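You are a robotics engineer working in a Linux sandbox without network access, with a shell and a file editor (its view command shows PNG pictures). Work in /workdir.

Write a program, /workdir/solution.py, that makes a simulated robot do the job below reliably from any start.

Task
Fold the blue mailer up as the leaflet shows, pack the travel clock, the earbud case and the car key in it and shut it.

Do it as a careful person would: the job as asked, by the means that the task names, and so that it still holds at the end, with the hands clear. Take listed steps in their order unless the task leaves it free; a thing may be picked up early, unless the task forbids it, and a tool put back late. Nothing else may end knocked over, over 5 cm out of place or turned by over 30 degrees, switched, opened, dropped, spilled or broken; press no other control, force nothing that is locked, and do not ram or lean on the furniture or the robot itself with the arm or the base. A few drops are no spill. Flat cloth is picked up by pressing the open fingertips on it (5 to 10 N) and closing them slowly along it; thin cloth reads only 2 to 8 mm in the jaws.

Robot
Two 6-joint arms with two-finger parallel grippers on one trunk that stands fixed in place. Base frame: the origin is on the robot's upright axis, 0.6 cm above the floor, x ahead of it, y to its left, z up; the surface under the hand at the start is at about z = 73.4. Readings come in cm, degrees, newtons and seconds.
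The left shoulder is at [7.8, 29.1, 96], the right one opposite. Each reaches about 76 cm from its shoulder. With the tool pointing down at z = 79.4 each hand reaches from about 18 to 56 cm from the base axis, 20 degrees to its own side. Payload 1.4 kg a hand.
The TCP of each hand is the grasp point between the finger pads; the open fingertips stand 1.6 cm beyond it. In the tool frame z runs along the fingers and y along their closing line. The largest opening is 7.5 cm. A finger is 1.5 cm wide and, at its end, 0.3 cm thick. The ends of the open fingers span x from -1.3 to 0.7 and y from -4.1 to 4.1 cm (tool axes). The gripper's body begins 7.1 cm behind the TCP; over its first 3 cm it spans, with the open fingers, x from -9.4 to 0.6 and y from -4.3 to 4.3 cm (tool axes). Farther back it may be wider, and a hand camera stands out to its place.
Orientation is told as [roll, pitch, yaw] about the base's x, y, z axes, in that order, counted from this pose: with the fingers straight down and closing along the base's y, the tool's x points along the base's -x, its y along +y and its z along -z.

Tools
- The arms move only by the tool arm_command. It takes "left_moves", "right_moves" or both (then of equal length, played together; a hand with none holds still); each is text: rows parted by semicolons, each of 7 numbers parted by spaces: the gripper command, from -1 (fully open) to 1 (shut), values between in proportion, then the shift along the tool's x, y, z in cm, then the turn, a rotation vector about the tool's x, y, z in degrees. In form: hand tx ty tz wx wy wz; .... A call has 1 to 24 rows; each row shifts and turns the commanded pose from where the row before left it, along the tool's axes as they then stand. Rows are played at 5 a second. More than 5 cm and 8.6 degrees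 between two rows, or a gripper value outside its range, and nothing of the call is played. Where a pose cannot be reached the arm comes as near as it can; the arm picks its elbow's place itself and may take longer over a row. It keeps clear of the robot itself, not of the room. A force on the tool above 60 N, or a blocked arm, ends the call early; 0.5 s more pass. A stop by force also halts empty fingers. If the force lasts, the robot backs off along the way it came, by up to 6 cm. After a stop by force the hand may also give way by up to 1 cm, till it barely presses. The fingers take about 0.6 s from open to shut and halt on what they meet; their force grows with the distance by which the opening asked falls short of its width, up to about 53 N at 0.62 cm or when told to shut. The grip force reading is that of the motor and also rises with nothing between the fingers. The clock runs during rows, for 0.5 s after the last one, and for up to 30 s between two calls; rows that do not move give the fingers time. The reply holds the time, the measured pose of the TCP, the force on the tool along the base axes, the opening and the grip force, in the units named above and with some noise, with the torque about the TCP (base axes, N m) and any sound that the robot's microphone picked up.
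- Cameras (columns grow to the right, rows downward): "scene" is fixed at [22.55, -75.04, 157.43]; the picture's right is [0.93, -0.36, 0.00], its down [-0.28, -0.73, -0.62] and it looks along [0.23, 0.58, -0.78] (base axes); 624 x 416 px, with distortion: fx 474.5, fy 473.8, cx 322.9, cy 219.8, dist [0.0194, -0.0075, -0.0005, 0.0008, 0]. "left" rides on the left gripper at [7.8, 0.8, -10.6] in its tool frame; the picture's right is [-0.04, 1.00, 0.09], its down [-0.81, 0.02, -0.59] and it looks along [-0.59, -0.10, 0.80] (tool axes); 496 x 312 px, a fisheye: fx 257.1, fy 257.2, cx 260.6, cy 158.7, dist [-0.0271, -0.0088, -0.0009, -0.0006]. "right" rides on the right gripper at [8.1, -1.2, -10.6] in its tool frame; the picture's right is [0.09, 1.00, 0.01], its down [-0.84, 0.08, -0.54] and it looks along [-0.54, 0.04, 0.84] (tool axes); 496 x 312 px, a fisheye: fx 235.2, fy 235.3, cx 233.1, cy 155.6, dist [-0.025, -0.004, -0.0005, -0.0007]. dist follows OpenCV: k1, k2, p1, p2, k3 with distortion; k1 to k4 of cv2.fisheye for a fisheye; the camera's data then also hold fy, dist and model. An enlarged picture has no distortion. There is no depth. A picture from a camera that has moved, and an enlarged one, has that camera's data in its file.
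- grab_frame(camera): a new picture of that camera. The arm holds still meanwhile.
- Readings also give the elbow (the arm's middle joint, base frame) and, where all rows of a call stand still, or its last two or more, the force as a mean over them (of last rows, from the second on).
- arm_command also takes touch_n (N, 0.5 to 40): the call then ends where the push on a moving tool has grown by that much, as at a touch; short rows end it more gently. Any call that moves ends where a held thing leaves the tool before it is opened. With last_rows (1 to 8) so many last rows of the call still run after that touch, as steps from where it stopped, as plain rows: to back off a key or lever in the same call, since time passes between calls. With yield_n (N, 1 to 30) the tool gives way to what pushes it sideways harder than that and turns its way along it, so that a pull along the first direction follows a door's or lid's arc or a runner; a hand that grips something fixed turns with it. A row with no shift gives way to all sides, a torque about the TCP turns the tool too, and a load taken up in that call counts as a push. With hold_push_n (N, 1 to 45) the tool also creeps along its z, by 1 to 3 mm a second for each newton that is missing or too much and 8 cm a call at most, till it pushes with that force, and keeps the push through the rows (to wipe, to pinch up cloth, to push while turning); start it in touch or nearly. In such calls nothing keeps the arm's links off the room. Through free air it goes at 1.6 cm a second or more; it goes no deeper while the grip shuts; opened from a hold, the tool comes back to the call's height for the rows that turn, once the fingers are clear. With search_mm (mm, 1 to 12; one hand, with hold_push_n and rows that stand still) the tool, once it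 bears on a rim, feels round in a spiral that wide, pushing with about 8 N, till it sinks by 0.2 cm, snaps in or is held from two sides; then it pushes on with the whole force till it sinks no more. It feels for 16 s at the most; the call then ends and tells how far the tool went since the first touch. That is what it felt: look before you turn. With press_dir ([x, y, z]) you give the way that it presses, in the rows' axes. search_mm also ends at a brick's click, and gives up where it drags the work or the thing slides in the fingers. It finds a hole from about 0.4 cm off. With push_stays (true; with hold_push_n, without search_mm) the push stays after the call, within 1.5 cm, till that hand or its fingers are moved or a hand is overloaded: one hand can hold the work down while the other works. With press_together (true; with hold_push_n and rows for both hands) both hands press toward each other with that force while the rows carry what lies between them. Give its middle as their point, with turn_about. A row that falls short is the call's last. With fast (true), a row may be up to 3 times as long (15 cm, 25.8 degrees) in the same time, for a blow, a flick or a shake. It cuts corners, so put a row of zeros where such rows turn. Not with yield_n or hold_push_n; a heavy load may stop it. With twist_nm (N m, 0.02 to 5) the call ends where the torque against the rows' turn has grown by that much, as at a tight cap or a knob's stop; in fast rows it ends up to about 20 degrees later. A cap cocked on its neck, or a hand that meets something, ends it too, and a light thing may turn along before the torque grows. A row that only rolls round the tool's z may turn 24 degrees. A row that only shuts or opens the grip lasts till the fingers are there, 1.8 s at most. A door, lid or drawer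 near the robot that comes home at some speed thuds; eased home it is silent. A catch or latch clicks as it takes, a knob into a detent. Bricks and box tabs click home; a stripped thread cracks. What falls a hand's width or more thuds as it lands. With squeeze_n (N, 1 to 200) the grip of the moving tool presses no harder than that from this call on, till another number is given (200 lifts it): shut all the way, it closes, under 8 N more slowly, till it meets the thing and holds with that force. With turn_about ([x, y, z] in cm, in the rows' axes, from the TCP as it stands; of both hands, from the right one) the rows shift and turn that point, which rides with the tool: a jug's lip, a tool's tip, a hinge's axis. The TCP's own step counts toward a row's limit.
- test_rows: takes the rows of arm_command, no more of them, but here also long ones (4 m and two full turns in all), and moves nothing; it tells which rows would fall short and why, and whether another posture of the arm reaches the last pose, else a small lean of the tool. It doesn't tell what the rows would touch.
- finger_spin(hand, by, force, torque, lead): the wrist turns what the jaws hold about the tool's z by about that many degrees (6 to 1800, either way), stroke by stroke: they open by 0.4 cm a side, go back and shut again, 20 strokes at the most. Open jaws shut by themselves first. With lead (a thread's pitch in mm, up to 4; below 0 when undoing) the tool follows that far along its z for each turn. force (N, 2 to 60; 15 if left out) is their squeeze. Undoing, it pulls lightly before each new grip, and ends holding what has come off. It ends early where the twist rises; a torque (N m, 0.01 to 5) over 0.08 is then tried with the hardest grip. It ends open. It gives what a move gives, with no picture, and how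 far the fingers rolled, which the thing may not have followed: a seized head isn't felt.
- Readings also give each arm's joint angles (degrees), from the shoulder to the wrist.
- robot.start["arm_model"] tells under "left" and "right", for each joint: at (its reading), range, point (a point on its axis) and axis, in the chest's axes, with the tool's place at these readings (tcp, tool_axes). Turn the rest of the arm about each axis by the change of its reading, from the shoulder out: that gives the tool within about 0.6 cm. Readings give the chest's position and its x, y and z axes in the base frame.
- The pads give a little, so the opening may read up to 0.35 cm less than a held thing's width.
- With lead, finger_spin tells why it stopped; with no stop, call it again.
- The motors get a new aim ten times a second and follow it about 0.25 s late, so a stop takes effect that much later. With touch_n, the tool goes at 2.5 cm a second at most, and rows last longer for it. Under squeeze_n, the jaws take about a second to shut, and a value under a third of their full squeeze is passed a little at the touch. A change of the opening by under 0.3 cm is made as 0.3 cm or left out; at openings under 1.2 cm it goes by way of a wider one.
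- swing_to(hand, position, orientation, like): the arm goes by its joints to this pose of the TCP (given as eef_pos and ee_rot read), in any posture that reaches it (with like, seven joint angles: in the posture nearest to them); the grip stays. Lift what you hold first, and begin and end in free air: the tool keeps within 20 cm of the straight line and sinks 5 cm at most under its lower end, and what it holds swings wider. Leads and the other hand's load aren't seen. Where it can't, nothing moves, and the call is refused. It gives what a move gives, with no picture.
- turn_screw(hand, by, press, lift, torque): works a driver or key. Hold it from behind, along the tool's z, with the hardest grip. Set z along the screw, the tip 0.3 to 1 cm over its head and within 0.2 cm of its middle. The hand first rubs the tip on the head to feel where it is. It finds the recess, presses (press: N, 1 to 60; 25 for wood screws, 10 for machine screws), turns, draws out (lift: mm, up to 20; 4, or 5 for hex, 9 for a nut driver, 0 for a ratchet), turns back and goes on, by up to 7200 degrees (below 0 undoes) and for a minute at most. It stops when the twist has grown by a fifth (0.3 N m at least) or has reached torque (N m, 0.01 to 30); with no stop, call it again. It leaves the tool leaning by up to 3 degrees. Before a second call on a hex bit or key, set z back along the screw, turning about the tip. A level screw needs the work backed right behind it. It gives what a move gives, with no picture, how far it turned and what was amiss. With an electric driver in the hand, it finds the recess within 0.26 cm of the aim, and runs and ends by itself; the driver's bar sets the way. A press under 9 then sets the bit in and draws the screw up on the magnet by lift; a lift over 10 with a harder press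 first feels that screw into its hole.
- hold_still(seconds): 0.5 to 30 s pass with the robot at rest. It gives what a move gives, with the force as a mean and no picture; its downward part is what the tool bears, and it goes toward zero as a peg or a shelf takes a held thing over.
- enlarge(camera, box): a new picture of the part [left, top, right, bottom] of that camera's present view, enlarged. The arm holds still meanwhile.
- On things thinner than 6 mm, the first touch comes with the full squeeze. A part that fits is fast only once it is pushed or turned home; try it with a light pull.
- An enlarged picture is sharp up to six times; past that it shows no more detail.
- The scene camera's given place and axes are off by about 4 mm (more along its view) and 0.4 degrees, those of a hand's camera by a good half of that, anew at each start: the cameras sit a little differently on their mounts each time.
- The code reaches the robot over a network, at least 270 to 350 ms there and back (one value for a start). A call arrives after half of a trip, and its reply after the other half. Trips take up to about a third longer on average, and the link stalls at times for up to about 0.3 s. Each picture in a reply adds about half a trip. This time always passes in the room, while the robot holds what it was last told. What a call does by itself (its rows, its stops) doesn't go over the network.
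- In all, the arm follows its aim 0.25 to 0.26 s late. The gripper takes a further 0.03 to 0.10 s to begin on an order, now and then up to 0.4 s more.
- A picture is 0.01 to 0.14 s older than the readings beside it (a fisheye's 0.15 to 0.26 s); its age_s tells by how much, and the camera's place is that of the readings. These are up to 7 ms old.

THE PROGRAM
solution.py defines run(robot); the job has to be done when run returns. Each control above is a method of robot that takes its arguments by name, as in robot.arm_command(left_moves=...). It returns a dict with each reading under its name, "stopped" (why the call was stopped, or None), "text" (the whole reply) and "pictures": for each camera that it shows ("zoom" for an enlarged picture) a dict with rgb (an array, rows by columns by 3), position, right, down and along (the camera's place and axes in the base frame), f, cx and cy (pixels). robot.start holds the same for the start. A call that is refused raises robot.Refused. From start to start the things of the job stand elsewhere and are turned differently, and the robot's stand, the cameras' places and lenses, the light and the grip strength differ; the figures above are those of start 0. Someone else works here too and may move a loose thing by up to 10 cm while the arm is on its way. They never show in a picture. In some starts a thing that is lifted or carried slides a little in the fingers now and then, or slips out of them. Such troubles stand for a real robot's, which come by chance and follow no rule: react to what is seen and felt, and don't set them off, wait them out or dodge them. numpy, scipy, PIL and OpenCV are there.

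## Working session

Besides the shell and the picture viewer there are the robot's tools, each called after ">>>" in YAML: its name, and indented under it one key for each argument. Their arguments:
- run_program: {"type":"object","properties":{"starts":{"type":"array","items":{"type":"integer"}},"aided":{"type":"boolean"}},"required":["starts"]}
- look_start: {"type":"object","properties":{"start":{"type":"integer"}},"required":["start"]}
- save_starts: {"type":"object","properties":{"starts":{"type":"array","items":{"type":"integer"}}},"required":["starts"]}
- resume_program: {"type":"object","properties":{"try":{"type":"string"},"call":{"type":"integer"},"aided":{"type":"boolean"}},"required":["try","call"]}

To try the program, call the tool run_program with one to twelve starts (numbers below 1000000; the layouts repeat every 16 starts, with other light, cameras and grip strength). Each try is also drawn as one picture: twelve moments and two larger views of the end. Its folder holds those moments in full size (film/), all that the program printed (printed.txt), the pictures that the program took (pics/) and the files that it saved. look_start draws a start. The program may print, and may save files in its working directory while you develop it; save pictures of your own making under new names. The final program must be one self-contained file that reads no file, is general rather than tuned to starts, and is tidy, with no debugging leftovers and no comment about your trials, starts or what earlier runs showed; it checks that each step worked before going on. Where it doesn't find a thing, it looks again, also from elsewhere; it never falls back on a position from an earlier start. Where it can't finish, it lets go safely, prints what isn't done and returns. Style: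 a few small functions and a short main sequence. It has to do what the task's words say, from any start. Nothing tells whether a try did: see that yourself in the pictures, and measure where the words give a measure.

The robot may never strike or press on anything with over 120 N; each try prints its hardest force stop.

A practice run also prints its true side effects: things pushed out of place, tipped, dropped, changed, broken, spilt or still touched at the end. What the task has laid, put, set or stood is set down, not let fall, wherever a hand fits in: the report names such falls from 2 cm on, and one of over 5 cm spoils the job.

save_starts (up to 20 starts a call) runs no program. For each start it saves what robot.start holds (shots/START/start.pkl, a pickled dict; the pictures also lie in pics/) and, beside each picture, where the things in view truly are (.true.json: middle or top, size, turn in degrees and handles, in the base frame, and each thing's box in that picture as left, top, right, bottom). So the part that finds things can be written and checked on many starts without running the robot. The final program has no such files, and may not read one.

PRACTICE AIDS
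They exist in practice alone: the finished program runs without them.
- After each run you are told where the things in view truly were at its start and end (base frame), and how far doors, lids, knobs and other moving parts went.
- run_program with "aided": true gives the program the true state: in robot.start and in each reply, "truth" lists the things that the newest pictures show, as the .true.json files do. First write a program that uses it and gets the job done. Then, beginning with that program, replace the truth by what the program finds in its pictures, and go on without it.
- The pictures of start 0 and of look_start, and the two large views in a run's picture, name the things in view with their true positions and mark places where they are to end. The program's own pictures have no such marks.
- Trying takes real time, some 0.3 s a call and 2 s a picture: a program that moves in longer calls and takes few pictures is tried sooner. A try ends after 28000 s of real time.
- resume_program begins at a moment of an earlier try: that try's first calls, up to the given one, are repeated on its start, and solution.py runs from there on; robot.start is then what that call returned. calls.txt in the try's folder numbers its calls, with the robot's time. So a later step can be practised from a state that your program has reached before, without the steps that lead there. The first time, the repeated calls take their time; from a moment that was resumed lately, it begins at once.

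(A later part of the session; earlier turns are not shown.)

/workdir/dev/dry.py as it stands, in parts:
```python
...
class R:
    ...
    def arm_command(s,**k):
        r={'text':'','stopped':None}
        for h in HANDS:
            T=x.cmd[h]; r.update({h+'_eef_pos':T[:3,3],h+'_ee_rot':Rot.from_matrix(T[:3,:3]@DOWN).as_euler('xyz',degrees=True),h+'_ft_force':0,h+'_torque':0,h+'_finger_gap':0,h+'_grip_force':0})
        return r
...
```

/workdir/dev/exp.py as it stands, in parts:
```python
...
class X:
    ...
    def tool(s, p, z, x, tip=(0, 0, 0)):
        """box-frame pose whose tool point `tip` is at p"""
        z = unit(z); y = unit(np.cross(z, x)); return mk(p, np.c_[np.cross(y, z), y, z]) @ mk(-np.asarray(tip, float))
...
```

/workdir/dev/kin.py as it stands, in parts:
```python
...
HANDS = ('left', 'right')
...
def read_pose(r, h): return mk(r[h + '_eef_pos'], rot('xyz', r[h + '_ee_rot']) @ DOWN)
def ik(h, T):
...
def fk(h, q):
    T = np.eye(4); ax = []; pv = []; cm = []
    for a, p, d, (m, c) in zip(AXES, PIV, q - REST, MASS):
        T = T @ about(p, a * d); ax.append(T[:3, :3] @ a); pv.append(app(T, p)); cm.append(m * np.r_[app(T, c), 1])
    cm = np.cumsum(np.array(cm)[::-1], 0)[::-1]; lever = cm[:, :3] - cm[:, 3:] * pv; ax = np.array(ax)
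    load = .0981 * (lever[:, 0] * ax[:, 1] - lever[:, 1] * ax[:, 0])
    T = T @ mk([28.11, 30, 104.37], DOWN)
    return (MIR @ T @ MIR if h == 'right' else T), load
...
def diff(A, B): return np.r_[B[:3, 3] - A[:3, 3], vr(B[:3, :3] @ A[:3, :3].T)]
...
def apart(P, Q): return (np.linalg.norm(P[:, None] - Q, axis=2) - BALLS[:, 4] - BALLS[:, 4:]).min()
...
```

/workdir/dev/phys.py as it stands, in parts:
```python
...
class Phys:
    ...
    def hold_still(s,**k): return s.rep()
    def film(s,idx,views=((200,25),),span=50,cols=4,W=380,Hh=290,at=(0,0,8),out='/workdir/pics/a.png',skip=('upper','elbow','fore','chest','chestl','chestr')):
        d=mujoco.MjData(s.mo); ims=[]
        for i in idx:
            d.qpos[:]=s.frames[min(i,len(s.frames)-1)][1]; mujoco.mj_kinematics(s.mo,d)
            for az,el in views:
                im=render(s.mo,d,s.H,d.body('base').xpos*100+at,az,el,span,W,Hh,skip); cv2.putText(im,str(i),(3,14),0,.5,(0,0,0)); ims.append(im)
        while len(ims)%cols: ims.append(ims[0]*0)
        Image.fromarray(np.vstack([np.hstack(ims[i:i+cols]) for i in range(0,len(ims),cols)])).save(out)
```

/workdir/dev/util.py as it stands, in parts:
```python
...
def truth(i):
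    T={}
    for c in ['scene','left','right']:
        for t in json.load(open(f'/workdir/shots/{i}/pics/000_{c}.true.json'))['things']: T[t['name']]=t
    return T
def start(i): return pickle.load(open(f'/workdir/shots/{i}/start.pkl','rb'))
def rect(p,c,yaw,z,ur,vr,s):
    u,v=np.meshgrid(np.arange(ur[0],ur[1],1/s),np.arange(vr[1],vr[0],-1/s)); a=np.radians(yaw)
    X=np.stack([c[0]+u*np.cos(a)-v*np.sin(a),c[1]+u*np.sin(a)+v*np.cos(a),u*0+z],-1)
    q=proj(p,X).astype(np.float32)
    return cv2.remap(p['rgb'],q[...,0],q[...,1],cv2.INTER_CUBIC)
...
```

```bash
cd /workdir/dev; cat > /tmp/a.py <<'E'
import sys; sys.path.insert(0,'/workdir/dev')
from kin import *
np.set_printoptions(suppress=True,linewidth=200,precision=2)
L=pickle.load(open('/workdir/runs/005_start8/cal.pkl','rb'))
for h in HANDS:
    R=[r for r in L if r['h']==h]
    E=np.array([ik(h,read_pose(r,h))-ik(h,r['cmd']) for r in R]); D=np.array([diff(r['cmd'],read_pose(r,h)) for r in R])
    Q=np.array([ik(h,r['cmd']) for r in R]); S=np.sign(np.diff(Q,axis=0))
    print(h,'joint lag mean',E.mean(0),'sd',E.std(0),'hyst',(E[1:]*S).mean(0)); print('  cart',D.mean(0),D.std(0))
    print('  load',np.array([fk(h,q)[1] for q in Q]).mean(0))
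print({k:(v if k!='rgb' else v.shape) for k,v in L[0]['pictures']['left'].items()})
print([k for k in L[0]])
E
python3 /tmp/a.py; for s in 1 2 5 8; do head -8 ../runs/020_start$s/printed.txt | cut -c1-200; done; head -12 ../runs/002_start3/printed.txt | cut -c1-200; tail -2 ../runs/062*/calls.txt; cat ../runs/062*/pics/$(ls ../runs/062*/pics | grep json | head -1)
```

```text
left joint lag mean [-0.08  0.03 -0.01 -0.05  0.03 -0.31] sd [0.18 0.41 0.47 0.37 0.28 0.39] hyst [-0.04 -0.22 -0.06  0.02 -0.23 -0.31]
  cart [ 0.06  0.08 -0.01  0.06 -0.11 -0.17] [0.13 0.1  0.16 0.3  0.27 0.27]
  load [ 0.    8.55  4.94  0.45  0.08 -0.  ]
right joint lag mean [ 0.06 -0.28  0.46 -0.35 -0.02  0.07] sd [0.13 0.45 0.84 0.58 0.26 0.33] hyst [ 0.01 -0.12 -0.15 -0.18 -0.13 -0.29]
  cart [-0.06  0.04  0.04  0.14 -0.05  0.  ] [0.13 0.13 0.14 0.28 0.23 0.29]
  load [ 0.   10.41  5.21  0.73  0.06 -0.  ]
{'position': array([38.46,  6.91, 92.15]), 'right': array([-0.71,  0.51, -0.49]), 'down': array([ 0.58,  0.81, -0.  ]), 'along': array([ 0.39, -0.29, -0.87]), 'f': 252.1, 'cx': 237.1, 'cy': 146.8, 'fy': 252.2, 'dist': array([-0.06, -0.01,  0.  ,  0.  ]), 'model': 'fisheye', 'age_s': 0.175, 'rgb': (312, 496, 3)}
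['stopped', 'text', 'clock', 'left_eef_pos', 'left_ee_rot', 'left_ft_force', 'left_mean force', 'left_torque', 'left_finger_gap', 'left_grip_force', 'left_joint angles', 'left_elbow', 'right_eef_pos', 'right_ee_rot', 'right_ft_force', 'right_mean force', 'right_torque', 'right_finger_gap', 'right_grip_force', 'right_joint angles', 'right_elbow', "left joints allow a turn about the tool's z of", 'chest position', 'chest axes', 'truth', 'pictures', 'cmd', 'h']
LOOK start [38.74  1.19] 74.9 134.1 tilt 0 
LOOK  [38.74  1.19] 74.9 134.1 tilt 0 
   !! stopped in row 15 (left hand): the force on the tool changed by as much as was asked; the commanded pose now lies on the row's line, as far along as the tool got []
   down l tip [ 0.07 -0.03  0.1 ] lag [-0.   0.1  0.5 -0.1  0.2  0.1] F [1.5, -0.4, 7.5] gap 0.0 40.7
LOOK  [38.74  1.18] 74.9 134.1 tilt 0 
   y l tip [ 2.53 -2.63  0.02] lag [ 0.1 -1.3  0.4 -3.2  0.1  0.8] F [0.6, -3.2, 8.4] gap 0.0 41.9
LOOK  [38.76  4.44] 74.9 135.8 tilt 0 
   x l tip [ 2.33  1.27 -0.06] lag [ 1.4 -1.   0.3 -2.5 -3.1 -0.1] F [4.7, -0.2, 14.0] gap 0.0 41.3
LOOK start [40.96 -8.5 ] 74.6 155.6 tilt 0 
LOOK  [40.96 -8.5 ] 74.6 155.6 tilt 0 
   !! stopped in row 15 (right hand): the force on the tool changed by as much as was asked; the commanded pose now lies on the row's line, as far along as the tool got []
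   down r tip [0.   0.07 0.12] lag [-0.  -0.1  0.5  0.2  0.   0.1] F [3.3, 0.8, 10.5] gap 0.0 46.0
LOOK  [40.96 -8.48] 74.6 155.7 tilt 0 
   y r tip [-1.53  3.22  0.07] lag [ 0.1  1.3  0.5  3.9  0.2 -1.4] F [1.9, 4.0, 11.3] gap 0.0 46.7
LOOK  [ 41.04 -11.64] 74.6 153.1 tilt 0 
   x r tip [1.08 1.28 0.11] lag [ 2.4  1.1  0.5  3.1 -5.2 -0.6] F [5.9, 1.4, 14.5] gap 0.0 46.0
LOOK start [40.41  3.35] 74.9 67.3 tilt 0 
LOOK  [40.41  3.35] 74.9 67.3 tilt 0 
   !! stopped in row 14 (left hand): the force on the tool changed by as much as was asked; the commanded pose now lies on the row's line, as far along as the tool got []
   down l tip [-0.03 -0.    0.1 ] lag [-0.  -0.   0.4 -0.3 -0.1 -0. ] F [2.4, -2.8, 11.2] gap 0.0 35.3
LOOK  [40.44  3.36] 74.9 67.4 tilt 0 
   y l tip [1.94 0.52 0.2 ] lag [ 0.3 -2.8  0.5 -7.   0.1  1.6] F [1.3, -8.3, 6.0] gap 0.0 36.1
LOOK  [40.58  4.6 ] 74.9 68.1 tilt 0 
   x l tip [0.71 0.81 0.22] lag [ 3.5 -2.6  0.5 -6.2 -7.5  1.3] F [8.3, -4.5, 9.7] gap 0.0 35.7
LOOK start [40.14  9.58] 73.5 -112.4 tilt 0 
LOOK  [40.14  9.58] 73.5 -112.4 tilt 0 
   !! stopped in row 15 (left hand): the force on the tool changed by as much as was asked; the commanded pose now lies on the row's line, as far along as the tool got []
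   down l tip [-0.06  0.   -0.08] lag [ 0.   0.1  0.4 -0.1  0.1  0. ] F [-0.8, 1.0, 8.8] gap 0.0 38.7
LOOK  [40.14  9.58] 73.5 -112.4 tilt 0 
   y l tip [-2.69 -0.97 -0.02] lag [ 0.1 -2.   0.5 -5.1  0.2  1.1] F [2.1, -6.2, 13.2] gap 0.0 38.9
LOOK  [40.16 11.76] 73.5 -113.1 tilt 0 
   x l tip [-0.17 -0.68  0.02] lag [ 3.3 -2.2  0.5 -5.7 -6.5  0.7] F [7.4, -2.6, 15.3] gap 0.0 38.8
[{'name': 'blue mailer', 'centre': [35.9, 3.2, 74.3], 'size': [19.6, 11.8, 0.3], 'yaw': -28.0, 'tilt': 0, 'foot_top_z': [74.2, 74.5]}, {'name': 'travel clock', 'centre': [57.9, 32.2, 75.0], 'size': [4
['Refused', '__class__', '__copy__', '__deepcopy__', '__delattr__', '__dict__', '__dir__', '__doc__', '__eq__', '__firstlineno__', '__format__', '__ge__', '__getattr__', '__getattribute__', '__getstat
276 488.0 s arm_command
277 488.4 s enlarge
{"position": [25.34, -52.12, 164.76], "right": [0.9471, -0.3209, 0.0], "down": [-0.2626, -0.7751, -0.5747], "along": [0.1845, 0.5443, -0.8183], "f": 1071.8, "cx": 319.7, "cy": 147.1, "age_s": 0.042}
```

>>> save_starts:
  starts: [16,23,27,40]

```text
shots/16: start.pkl, pics/000_scene.true.json, pics/000_right.true.json, pics/000_left.true.json
shots/23: start.pkl, pics/000_scene.true.json, pics/000_right.true.json, pics/000_left.true.json
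shots/27: start.pkl, pics/000_scene.true.json, pics/000_right.true.json, pics/000_left.true.json
shots/40: start.pkl, pics/000_scene.true.json, pics/000_right.true.json, pics/000_left.true.json
```

```bash
cd /workdir/dev; cat > /tmp/a.py <<'E'
import sys; sys.path.insert(0,'/workdir/dev')
from util import *
for i in [0,16,7,23,11,27,8,40]+[1,2,3,4,5,6,9,10,12,13,14,15]:
    T=truth(i); s=start(i)
    print(i,' | '.join('%s %s %s %d'%(n.split()[-1][:4],T[n]['centre'],T[n]['size'],T[n]['yaw']) for n in('blue mailer','travel clock','earbud case','car key') if n in T).replace(', ',','),s['pictures']['scene']['position'].round())
ims=[]
for i in range(16):
    T=truth(i); p=start(i)['pictures']['scene']; z=T['blue mailer']['foot_top_z'][0]
    im=rect(p,(0,0),-90,z,(-80,80),(0,100),3); im=(255*(im/255.)**.7).astype('u1')
    for y in range(-60,61,20): cv2.line(im,((80-y)*3,0),((80-y)*3,300),(255,255,255) if y==0 else (120,120,120))
    for x in (20,40,60,80): cv2.line(im,(0,300-3*x),(480,300-3*x),(255,255,255) if x==40 else (120,120,120))
    cv2.putText(im,str(i),(3,20),0,.7,(255,255,0),2); ims.append(im)
Image.fromarray(np.vstack([np.hstack(ims[i:i+4]) for i in range(0,16,4)])).save('/workdir/pics/a.png')
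E
python3 /tmp/a.py
```

```text
0 mail [46.4,-9.7,73.6] [19.6,11.8,0.3] -19 | cloc [44.8,-46.6,74.3] [5.1,5.1,1.8] -26 | case [61.3,28.1,74.4] [4.4,6.1,1.9] 6 | key [39.0,36.4,74.3] [3.6,7.5,1.7] -29 [ 23. -75. 157.]
16 mail [46.4,-9.7,73.6] [19.6,11.8,0.3] -19 | cloc [44.8,-46.6,74.3] [5.1,5.1,1.8] -26 | case [61.3,28.1,74.4] [4.4,6.1,1.9] 6 | key [39.0,36.4,74.3] [3.6,7.5,1.7] -29 [-51.  80. 206.]
7 mail [46.9,-29.9,74.8] [19.6,11.8,0.3] -45 | cloc [53.5,-2.4,75.6] [5.6,5.6,1.8] 61 | case [51.2,7.0,75.8] [4.7,6.6,2.1] 103 | key [37.8,-56.0,75.5] [3.6,7.5,1.7] -100 [  7. -84. 147.]
23 mail [46.9,-29.9,74.8] [19.6,11.8,0.3] -45 | cloc [53.5,-2.4,75.6] [5.6,5.6,1.8] 61 | case [51.2,7.0,75.8] [4.7,6.6,2.1] 103 | key [37.8,-56.0,75.5] [3.6,7.5,1.7] -100 [ 29.  45. 171.]
11 mail [45.9,-11.2,73.2] [19.6,11.8,0.3] 137 | cloc [58.8,10.3,73.9] [5.4,5.4,1.8] -103 | case [44.0,-40.5,74.1] [4.5,6.4,2.1] 80 | key [39.7,19.7,73.9] [3.6,7.5,1.7] -140 [ 19. -64. 157.]
27 mail [45.9,-11.2,73.2] [19.6,11.8,0.3] 137 | cloc [58.8,10.3,73.9] [5.4,5.4,1.8] -103 | case [44.0,-40.5,74.1] [4.5,6.4,2.1] 80 | key [39.7,19.7,73.9] [3.6,7.5,1.7] -140 [ 37. -68. 156.]
8 mail [40.1,9.6,73.5] [19.6,11.8,0.3] -112 | cloc [52.6,41.3,74.2] [5.6,5.6,1.7] -87 | case [25.8,42.6,74.5] [4.7,6.6,2.2] -94 | key [44.0,-30.2,74.2] [3.6,7.5,1.7] -148 [ 25. -52. 165.]
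40 mail [40.1,9.6,73.5] [19.6,11.8,0.3] -112 | cloc [52.6,41.3,74.2] [5.6,5.6,1.7] -87 | case [25.8,42.6,74.5] [4.7,6.6,2.2] -94 | key [44.0,-30.2,74.2] [3.6,7.5,1.7] -148 [-54. 103. 188.]
1 mail [38.7,1.2,74.9] [19.6,11.8,0.3] 134 | cloc [47.5,41.3,75.7] [5.2,5.2,1.9] -116 | case [32.5,33.0,75.9] [4.5,6.3,2.2] -58 | key [49.3,-26.0,75.6] [3.6,7.5,1.7] 49 [ 43. -71. 138.]
2 mail [41.0,-8.5,74.6] [19.6,11.8,0.3] 156 | cloc [41.0,29.2,75.3] [5.2,5.2,1.8] 43 | case [32.4,-47.2,75.4] [4.1,5.8,2.0] -59 | key [48.2,14.0,75.3] [3.6,7.5,1.7] 43 [ 22. -79. 145.]
3 mail [35.9,3.2,74.3] [19.6,11.8,0.3] -28 | cloc [57.9,32.2,75.0] [4.8,4.8,1.7] 135 | case [42.0,-22.6,75.2] [4.4,6.2,2.1] 22 | key [37.5,34.1,75.0] [3.6,7.5,1.7] -110 [ 27. -67. 138.]
4 mail [35.0,-4.7,74.8] [19.6,11.8,0.3] -98 | cloc [38.6,-32.9,75.5] [4.9,4.9,1.8] 42 | case [41.7,24.9,75.7] [4.4,6.3,2.1] -108 | key [32.5,30.9,75.5] [3.6,7.5,1.7] 95 [  7.   5. 175.]
5 mail [40.4,3.4,74.9] [19.6,11.8,0.3] 67 | cloc [33.0,50.4,75.6] [5.0,5.0,1.7] -67 | case [56.9,-20.5,75.8] [4.6,6.5,2.1] -88 | key [33.3,37.8,75.6] [3.6,7.5,1.7] 10 [ 27. -55. 169.]
6 mail [27.8,-13.5,74.3] [19.6,11.8,0.3] -83 | cloc [50.8,-32.3,75.2] [4.9,4.9,1.9] 165 | case [56.5,26.9,75.3] [4.3,6.0,2.1] -12 | key [28.6,15.7,75.0] [3.6,7.5,1.7] 151 [ 15.  54. 153.]
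9 mail [45.7,-8.9,74.5] [19.6,11.8,0.3] -32 | cloc [33.7,18.9,75.3] [5.2,5.2,1.8] 125 | case [45.5,25.3,75.5] [4.5,6.4,2.2] 83 | key [28.8,-40.8,75.2] [3.6,7.5,1.7] -50 [ 10.  73. 186.]
10 mail [33.4,-5.0,73.8] [19.6,11.8,0.3] -154 | cloc [43.1,26.6,74.6] [4.8,4.8,1.9] -70 | case [24.6,-55.1,74.6] [4.4,6.2,2.0] -145 | key [26.9,30.9,74.5] [3.6,7.5,1.7] -154 [-11. -81. 148.]
12 mail [32.7,-16.3,73.8] [19.6,11.8,0.3] -70 | cloc [51.1,13.7,74.6] [5.2,5.2,1.9] 74 | case [36.9,17.1,74.7] [4.7,6.6,2.1] 121 | key [32.8,-40.6,74.5] [3.6,7.5,1.7] 161 [ 30. -85. 143.]
13 mail [40.8,1.5,75.0] [19.6,11.8,0.3] -86 | cloc [44.5,-29.0,75.7] [4.9,4.9,1.8] -151 | case [36.4,42.0,75.8] [4.5,6.4,2.0] 107 | key [43.4,33.3,75.7] [3.6,7.5,1.7] -76 [-56. 163. 199.]
14 mail [45.1,-18.6,73.7] [19.6,11.8,0.3] 5 | cloc [40.4,19.6,74.4] [4.8,4.8,1.7] 134 | case [31.4,6.6,74.5] [4.4,6.2,2.0] 115 | key [58.4,-41.1,74.4] [3.6,7.5,1.7] -160 [ 13. -73. 145.]
15 mail [30.6,3.0,73.8] [19.6,11.8,0.3] -88 | cloc [55.2,-21.8,74.6] [5.2,5.2,1.8] -13 | case [46.9,23.8,74.7] [4.4,6.2,2.1] -118 | key [37.6,34.8,74.5] [3.6,7.5,1.7] 159 [  8.  61. 151.]
```

View /workdir/pics/a.png

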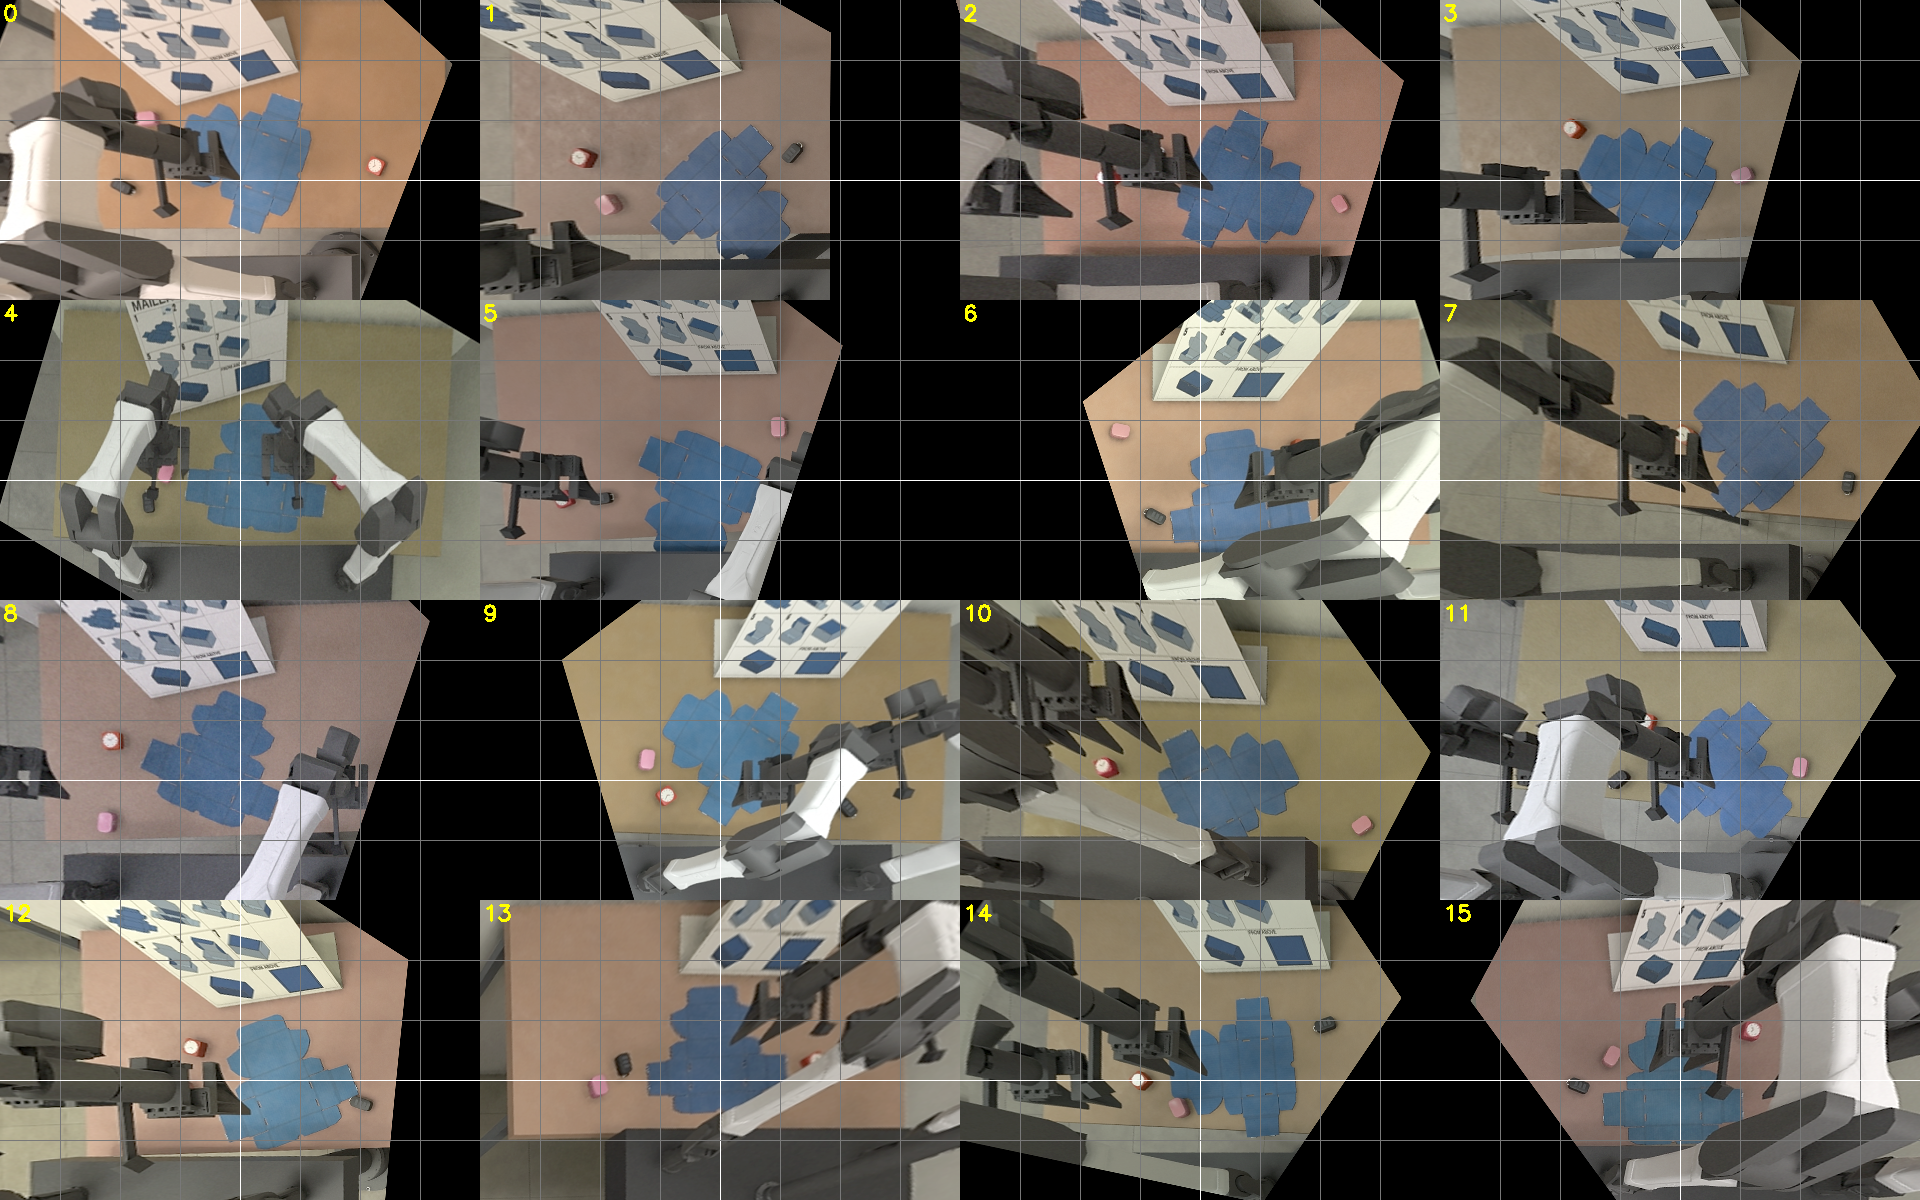

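```bash
cd /workdir; ls runs/*/pics/*left.png runs/*/pics/*right.png | grep -v 000_ | grep -v 005_start | tr '\n' ' ' | cut -c1-900; python3 - <<'E'
from PIL import Image
import glob
g=lambda r,i,n='zoom':sorted(glob.glob(f'/workdir/runs/{r}*/pics/*{n}.png'))[i]
fs=[g('042',-1),g('044',-4),g('056',-1),g('060',8),g('005',5,'left'),g('005',9,'right')]
W=Image.new('RGB',(3*624,2*416))
for i,f in enumerate(fs): m=Image.open(f); print(m.size); W.paste(m.resize((624,int(624*m.size[1]/m.size[0]))),(i%3*624,i//3*416))
W.save('/workdir/pics/a.png')
E
```

```text
runs/004_start8/pics/007_left.png runs/004_start8/pics/009_left.png runs/004_start8/pics/012_left.png runs/004_start8/pics/014_left.png runs/004_start8/pics/016_left.png runs/004_start8/pics/019_left.png runs/004_start8/pics/021_left.png runs/004_start8/pics/024_left.png runs/004_start8/pics/027_left.png runs/004_start8/pics/029_left.png runs/004_start8/pics/032_left.png runs/004_start8/pics/034_left.png runs/004_start8/pics/036_left.png runs/004_start8/pics/039_left.png runs/004_start8/pics/041_left.png runs/004_start8/pics/043_left.png runs/004_start8/pics/046_left.png runs/004_start8/pics/048_left.png runs/004_start8/pics/051_left.png runs/004_start8/pics/053_left.png runs/004_start8/pics/055_left.png runs/004_start8/pics/058_left.png runs/004_start8/pics/060_left.png runs/004_start8/pics/062_left.png runs/004_start8/pics/065_left.png runs/004_start8/pics/067_left.png runs/004_start8/
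(624, 414)
(624, 414)
(624, 414)
(624, 414)
(496, 312)
(496, 312)
```

View /workdir/pics/a.png

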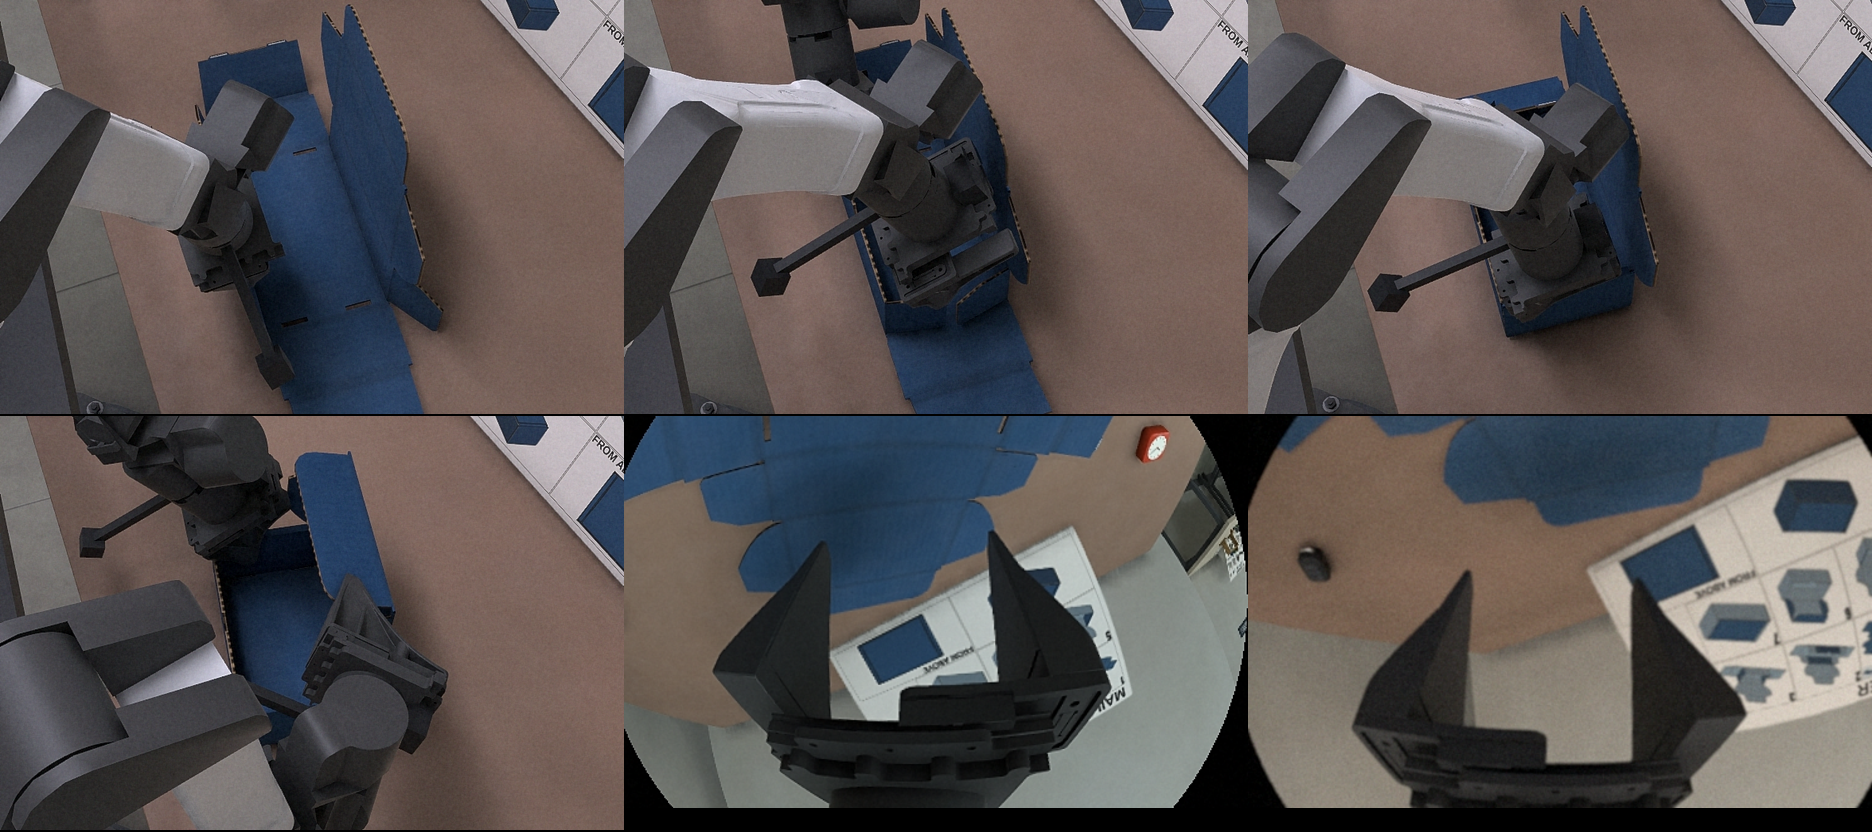

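```bash
mkdir -p /workdir/src; cd /workdir/src; cat > 0_head.py <<'E'
"""Fold the blue mailer, pack the clock, the earbud case and the key in it, and shut it.

Lengths are in cm, angles in degrees, forces in N. Poses are 4 x 4 matrices. The mailer's frame has its origin in
the middle of its base, u along the front wall, v toward the lid and z up. The folding steps are written for a
left hand 'l' and a right hand 'r'; with Cell.mirrored set they are played as their mirror image.
"""
from collections import namedtuple
from itertools import product

import cv2
import numpy as np
from scipy.ndimage import map_coordinates
from scipy.optimize import least_squares
from scipy.spatial import cKDTree
from scipy.spatial.transform import Rotation


class Stuck(Exception):
    """A step did not go as planned."""


# ---------------------------------------------------------------- geometry

MIRROR_X = np.diag([-1., 1, 1, 1])
MIRROR_Y = np.diag([1., -1, 1, 1])


def cs(angle):
    return np.array([np.cos(np.radians(angle)), np.sin(np.radians(angle))])


def unit(v):
    return np.asarray(v, float) / (np.linalg.norm(v, axis=-1, keepdims=True) + 1e-12)


def pose(place=(0, 0, 0), turn=(0, 0, 0)):
    T = np.eye(4)
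    T[:3, :3], T[:3, 3] = cv2.Rodrigues(np.radians(np.asarray(turn, float)))[0], place
    return T


def about(point, turn):
    T = pose(point, turn)
    T[:3, 3] -= T[:3, :3] @ point
    return T


def inv(T):
    return np.linalg.inv(T)


def apply(T, points):
    return np.asarray(points, float) @ T[:3, :3].T + T[:3, 3]


def yaw_of(T):
    return np.degrees(np.arctan2(T[1, 0], T[0, 0]))


def numbers(T):
    """The shift and the rotation vector of a pose."""
    return np.concatenate([T[:3, 3], Rotation.from_matrix(T[:3, :3]).as_rotvec(degrees=True)])


def change(A, B):
    """The shift and the turn that lead from A to B, in the outer axes."""
    return np.concatenate([B[:3, 3] - A[:3, 3], numbers(B @ inv(A))[3:]])


def changed(A, by):
    return pose(by[:3]) @ about(A[:3, 3], by[3:]) @ A


def distance(A, B):
    """How far and by what angle two poses are apart."""
    return np.linalg.norm(change(A, B).reshape(2, 3), axis=1)


E
cat > 1_arm.py <<'E'
# ---------------------------------------------------------------- the arm's model

HANDS = ('left', 'right')
SIDE = {'left': 1, 'right': -1}
DOWN = np.diag([-1., 1, -1, 1])
TIP = np.array([-.3, 0, 1.6])
LOWEST, HIGHEST = np.array([[-148, -88, 22, -88, 2, -118], [173, 118, 175, 88, 178, 118]])
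STIFFNESS = np.array([206, 226, 257, 11, 11, 8.4])  # of the joints, N m per radian
# The left arm at the joint angles REST: axes, points on them, the links' masses and their centres, the tool.
REST = np.array([0, 0, 90, 90, 90, 0])
AXES = np.array([[0., 0, -1], [0, 1, 0], [0, 1, 0], [0, 1, 0], [1, 0, 0], [0, 0, 1]])
PIVOTS = np.array([[6, 30, 96], [8, 30, 96], [8, 30, 122.4], [32.5, 30, 128.4], [32.5, 30, 121], [32.5, 30, 121]])
MASSES = np.array([0, 1.4, 1, .45, .4, .6])
CENTRES = np.array([[6, 30, 96], [8, 30, 109], [20, 30, 127], [35, 30, 122], [32.5, 30, 118], [32, 30, 113]])
TOOL = pose([28.11, 30, 104.37]) @ DOWN
# Balls that fill the arm: (link, x, y, z, radius) at REST, and (finger, x, y, z, radius) in the tool's frame.
ARM_BALLS = np.array([(4, 32.5, 30, 121, 3.8), (3, 39.3, 30, 121, 4), (3, 32.5, 30, 128.4, 4.2)]
                     + [(2, x, 30, 128.4, 3.6) for x in (27, 22, 17, 12)])
TOOL_BALLS = np.array([(f, x, f * y, z, r) for f in (-1, 1) for x, y, z, r in
                       [(-.3, 0, 1, .6), (-1.2, .3, -.5, 1.3), (-2, .7, -2.8, 2), (-2, 1.3, -5.3, 2.2), (-6.5, 1.3, -5.5, 2.4)]]
                      + [(0, x, y, -7.7, 2.6) for x in (-1.5, -7.4) for y in (-2.3, 2.3)]
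                      + [(0, -4.4, 0, -11, 3.2), (0, 3, 0, -12, 1), (0, 8.4, 0, -11.7, 2.2)])
RADII = np.r_[TOOL_BALLS[:, 4], ARM_BALLS[:, 4]]


def joints(hand, T):
    """The joint angles that give this pose of the tool."""
    if hand == 'right':
        T = MIRROR_Y @ T @ MIRROR_Y
    x, y, z, place = T[:3].T
    wrist = place - 16.63 * z - 4.39 * x - PIVOTS[0]
    swing = np.arctan2(wrist[1], wrist[0])
    out, side = np.array([np.cos(swing), np.sin(swing), 0]), np.array([-np.sin(swing), np.cos(swing), 0])
    pitch = np.arctan2(z @ out, z[2]) % (2 * np.pi)
    fifth = out * np.cos(pitch) - [0, 0, np.sin(pitch)]
    far, up = wrist @ out - 2 - 7.4 * np.sin(pitch), wrist[2] - 7.4 * np.cos(pitch)
    cosine = (far ** 2 + up ** 2 - 26.4 ** 2 - 25.22 ** 2) / (2 * 26.4 * 25.22)
    bend = np.arccos(np.clip(cosine, -1, 1)) - max(cosine - 1, 0)
    shoulder = np.arctan2(far, up) - np.arctan2(25.22 * np.sin(bend), 26.4 + 25.22 * np.cos(bend))
    elbow = bend + np.arctan2(6, 24.5)
    return np.degrees([-swing, shoulder, elbow, pitch - shoulder - elbow, np.arccos(np.clip(-z @ side, -1, 1)),
                       np.arctan2(fifth @ y, fifth @ x)])


def links(q):
    """How each link of the left arm has moved from REST."""
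    moves = [np.eye(4)]
    for axis, pivot, angle in zip(AXES, PIVOTS, q - REST):
        moves.append(moves[-1] @ about(pivot, axis * angle))
    return np.array(moves[1:])


def carried(moves, points):
    return np.einsum('nij,nj->ni', moves[:, :3, :3], points) + moves[:, :3, 3]


def tool_pose(hand, q):
    T = links(q)[-1] @ TOOL
    return MIRROR_Y @ T @ MIRROR_Y if hand == 'right' else T


def true_pose(hand, read, error):
    """Where the tool truly is. error holds the joints' offsets, their sag under load and the shoulder's offset."""
    q = joints(hand, read)
    moves = links(q)
    pivots, beyond = carried(moves, PIVOTS), np.triu(MASSES)
    axes = carried(moves, PIVOTS + AXES) - pivots
    lever = beyond @ carried(moves, CENTRES) - beyond.sum(1)[:, None] * pivots
    load = .0981 * (lever[:, 0] * axes[:, 1] - lever[:, 1] * axes[:, 0])
    return pose(error[12:15]) @ about([30, 0, 80], error[15:18]) @ tool_pose(hand, q + error[:6] + error[6:12] * load) \
        @ inv(tool_pose(hand, q)) @ read


def pressing(hand, T, force):
    """The pose to command so that the soft joints press with this force when the fingertip is held at T."""
    if not np.any(force):
        return T
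    q = joints(hand, T)
    A = tool_pose(hand, q)
    levers = np.array([apply(tool_pose(hand, q + .1 * d), TIP) - apply(A, TIP) for d in np.eye(6)]) / np.radians(10)
    return tool_pose(hand, q + np.degrees(levers @ force / STIFFNESS)) @ inv(A) @ T


def margin(hand, T):
    q = joints(hand, T)
    return min((q - LOWEST).min(), (HIGHEST - q).min())


def eased(hand, T, need=3):
    """T, tilted about the fingertip as far as the joints' limits ask for."""
    for _ in range(16):
        now, tip = margin(hand, T), apply(T, TIP)
        if now >= need:
            break
        slope = np.array([margin(hand, about(tip, turn) @ T) - now for turn in np.eye(3) * .2]) / .2
        T = about(tip, unit(slope) * min(1.5, (need + .2 - now) / (np.linalg.norm(slope) + 1e-6))) @ T
    return T


def balls(hand, T, gap):
    arm = carried(links(joints(hand, T))[ARM_BALLS[:, 0].astype(int)], ARM_BALLS[:, 1:4]) * [1, SIDE[hand], 1]
    return np.vstack([apply(T, TOOL_BALLS[:, 1:4] + TOOL_BALLS[:, :1] * [0, gap / 2, 0]), arm])


def room_to_chest(B):
    plate = np.linalg.norm(np.maximum(np.abs(B - [3, 0, 81.5]) - [14, 41, 3.5], 0), axis=1)
    shoulder = np.hypot(np.maximum(np.hypot(B[:, 0] - 6, np.abs(B[:, 1]) - 30) - 5.5, 0), np.maximum(B[:, 2] - 100, 0))
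    return (np.minimum(plate, shoulder) - RADII).min()


def room_between(A, B):
    return (np.linalg.norm(A[:, None] - B, axis=2) - RADII - RADII[:, None]).min()


def between(hand, A, B, step, turn):
    """Poses on the way from A to B. Through a wide turn the tool goes round the way that the joints do."""
    by, (far, angle) = change(A, B), distance(A, B)
    count = max(1, int(np.ceil(max(far / step, angle / turn))))
    shares = np.arange(1, count + 1) / count
    if angle < 40:
        return [changed(A, s * by) for s in shares]
    first, last, way = joints(hand, A), joints(hand, B), [A]
    for s in np.linspace(0, 1, count * 4 // 3 + 1)[1:-1]:
        T = tool_pose(hand, first + s * (last - first))
        T[:3, 3] = A[:3, 3] + s * by[:3]
        way += between(hand, way[-1], T, step, turn)
    return way[1:] + between(hand, way[-1], B, step, turn)


# ---------------------------------------------------------------- moving the arms

Key = namedtuple('Key', 'pose gap push', defaults=(0, (0, 0, 0)))


def key(point, lean=(0, 0), head=-90, gap=0, finger=0, push=(0, 0, 0)):
    """A pose by its fingertips' place (finger +-1: one finger's), the tool's lean and the way its camera stands out."""
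    T = pose(point, [-lean[1], lean[0], 0]) @ pose(turn=[0, 0, head + 180]) @ DOWN
    return Key(T @ pose(-TIP - [0, finger * gap / 2, 0]), gap, push)


def on(T, k):
    return k._replace(pose=T @ k.pose)


def shifted(k, *by):
    return on(pose(by), k)


def opened(k, gap):
    return Key(k.pose, gap)


def drawn_back(k, by):
    return Key(k.pose @ pose([0, 0, -by]), k.gap)


class Arms:
    """Both arms, told and read in true poses of the base frame."""

    def __init__(self, robot):
        self.robot, self.reply, self.heard = robot, robot.start, ''
        self.aim = {h: Key(self.read(h), min(7.5, self.gap(h))) for h in HANDS}
        self.error = {'left': np.zeros(24), 'right': np.zeros(24), 'scene': np.zeros(6)}
        self.trim = {h: np.zeros(6) for h in HANDS}

    def read(self, hand):
        turn = Rotation.from_euler('xyz', self.reply[hand + '_ee_rot'], degrees=True).as_rotvec(degrees=True)
        return pose(self.reply[hand + '_eef_pos'], turn) @ DOWN

    def pose(self, hand):
        return true_pose(hand, self.read(hand), self.error[hand])

    def gap(self, hand):
        return max(0., self.reply[hand + '_finger_gap'])

    def command(self, hand, k):
        T = k.pose
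        for _ in range(3):
            T = T @ inv(true_pose(hand, T, self.error[hand])) @ k.pose
        return eased(hand, changed(pressing(hand, T, k.push), self.trim[hand]))

    def plan(self, hand, keys, step, turn):
        rows = [self.aim[hand]]
        for k in keys:
            way = between(hand, rows[-1].pose, self.command(hand, k), step, turn)
            rows += map(Key, [eased(hand, T) for T in way], np.linspace(rows[-1].gap, k.gap, len(way) + 1)[1:])
        if min(margin(hand, row.pose) for row in rows[1:]) < 0:
            raise Stuck('a pose is out of reach')
        return rows[1:]

    def move(self, paths, step=3, turn=8, wait=0, **options):
        """Lead each hand through its list of keys. Returns whether a touch that was asked for ended the move."""
        plans = {h: self.plan(h, keys, step, turn) for h, keys in paths.items()}
        todo = [{h: rows[min(i, len(rows) - 1)] for h, rows in plans.items()} for i in range(max(map(len, plans.values())) + wait)]
        while todo:
            todo = self.play(todo, options)
            stopped = self.reply['stopped'] or ''
            if 'as was asked' in stopped:
                return True
            if 'out of reach' in self.reply['text'] or stopped and 'left the tool' not in stopped:
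                raise Stuck(stopped or 'the arm fell short')
        return False

    def play(self, todo, options):
        """Send as many rows as one call takes, and return those that are still to be played."""
        rows = [self.aim]
        for row in todo:
            last = rows[-1]
            count = int(max((distance(last[h].pose, k.pose) / [4.9, 8.5]).max() for h, k in row.items())) + 1
            rows += [{h: Key(changed(last[h].pose, change(last[h].pose, k.pose) * (i + 1) / count), k.gap) for h, k in row.items()}
                     for i in range(count)]
        done = min(24, len(rows) - 1)
        moves = {h + '_moves': '; '.join(row_text(a[h], b[h]) for a, b in zip(rows[:done], rows[1:])) for h in todo[0]}
        self.reply = self.robot.arm_command(**moves, **options)
        self.heard += self.reply.get('heard') or ''
        if not self.reply['stopped'] and 'out of reach' not in self.reply['text']:
            self.aim = {**self.aim, **rows[done]}
            return rows[done + 1:]
        told = self.reply['text'].partition('stopped in row ')[2].split()
        if told and told[0].isdigit():
            done = min(done, int(told[0]))
        self.aim = {**self.aim, **{h: Key(self.read(h), k.gap) for h, k in rows[done].items()}}
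        return rows[done:]


def row_text(a, b):
    return ' '.join('%.4f' % v for v in (np.clip(1 - b.gap / 3.75, -1, 1), *numbers(inv(a.pose) @ b.pose)))


E
cd /workdir; grep -h '!!' runs/*/printed.txt | sed 's/[0-9]\+/N/g' | sort | uniq -c | sort -rn | cut -c1-520 | head -14
```

```text
      8    !! None ['right hand out of reach, approached as far as the arm can: row N (row N: the arm would meet the other arm; short by N.N cm and N.N degrees)']
      4    !! stopped in row N (right hand): the held thing left the tool; the commanded pose is now the measured one []
      4    !! None ["right hand out of reach, approached as far as the arm can: row N (row N: the arm would meet the robot's body; short by N.N cm and N.N degrees)"]
      3    !! stopped in row N (right hand): the force on the tool passed its limit at N N (the readings are from after the stop); the commanded pose is now the measured one ['stops so far: N, the hardest at N N', 'stopped in row N (right hand): the force on the tool passed its limit at N N (the readings are from after the stop); the commanded pose is now the measured one']
      3    !! stopped in row N (left hand): the force on the tool changed by as much as was asked; the commanded pose now lies on the row's line, as far along as the tool got []
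      2    !! stopped in row N (left hand): the force on the tool passed its limit at N N (the readings are from after the stop); the commanded pose is now the measured one []
      2    !! None ['the left forearm leant on something, up to N N']
      2    !! None ['left hand out of reach, approached as far as the arm can: row N (row N: the arm would meet the other arm; short by N.N cm and N.N degrees)']
      2    !! None ['heard: click, click']
      1    !! stopped in row N (right hand): the force on the tool passed its limit at N N (the readings are from after the stop); the commanded pose is now the measured one []
      1    !! stopped in row N (right hand): the force on the tool changed by as much as was asked; the commanded pose now lies on the row's line, as far along as the tool got []
      1    !! stopped in row N (left hand): the held thing left the tool; the commanded pose is now the measured one []
      1    !! None ['stops so far: N, the hardest at N N']
```

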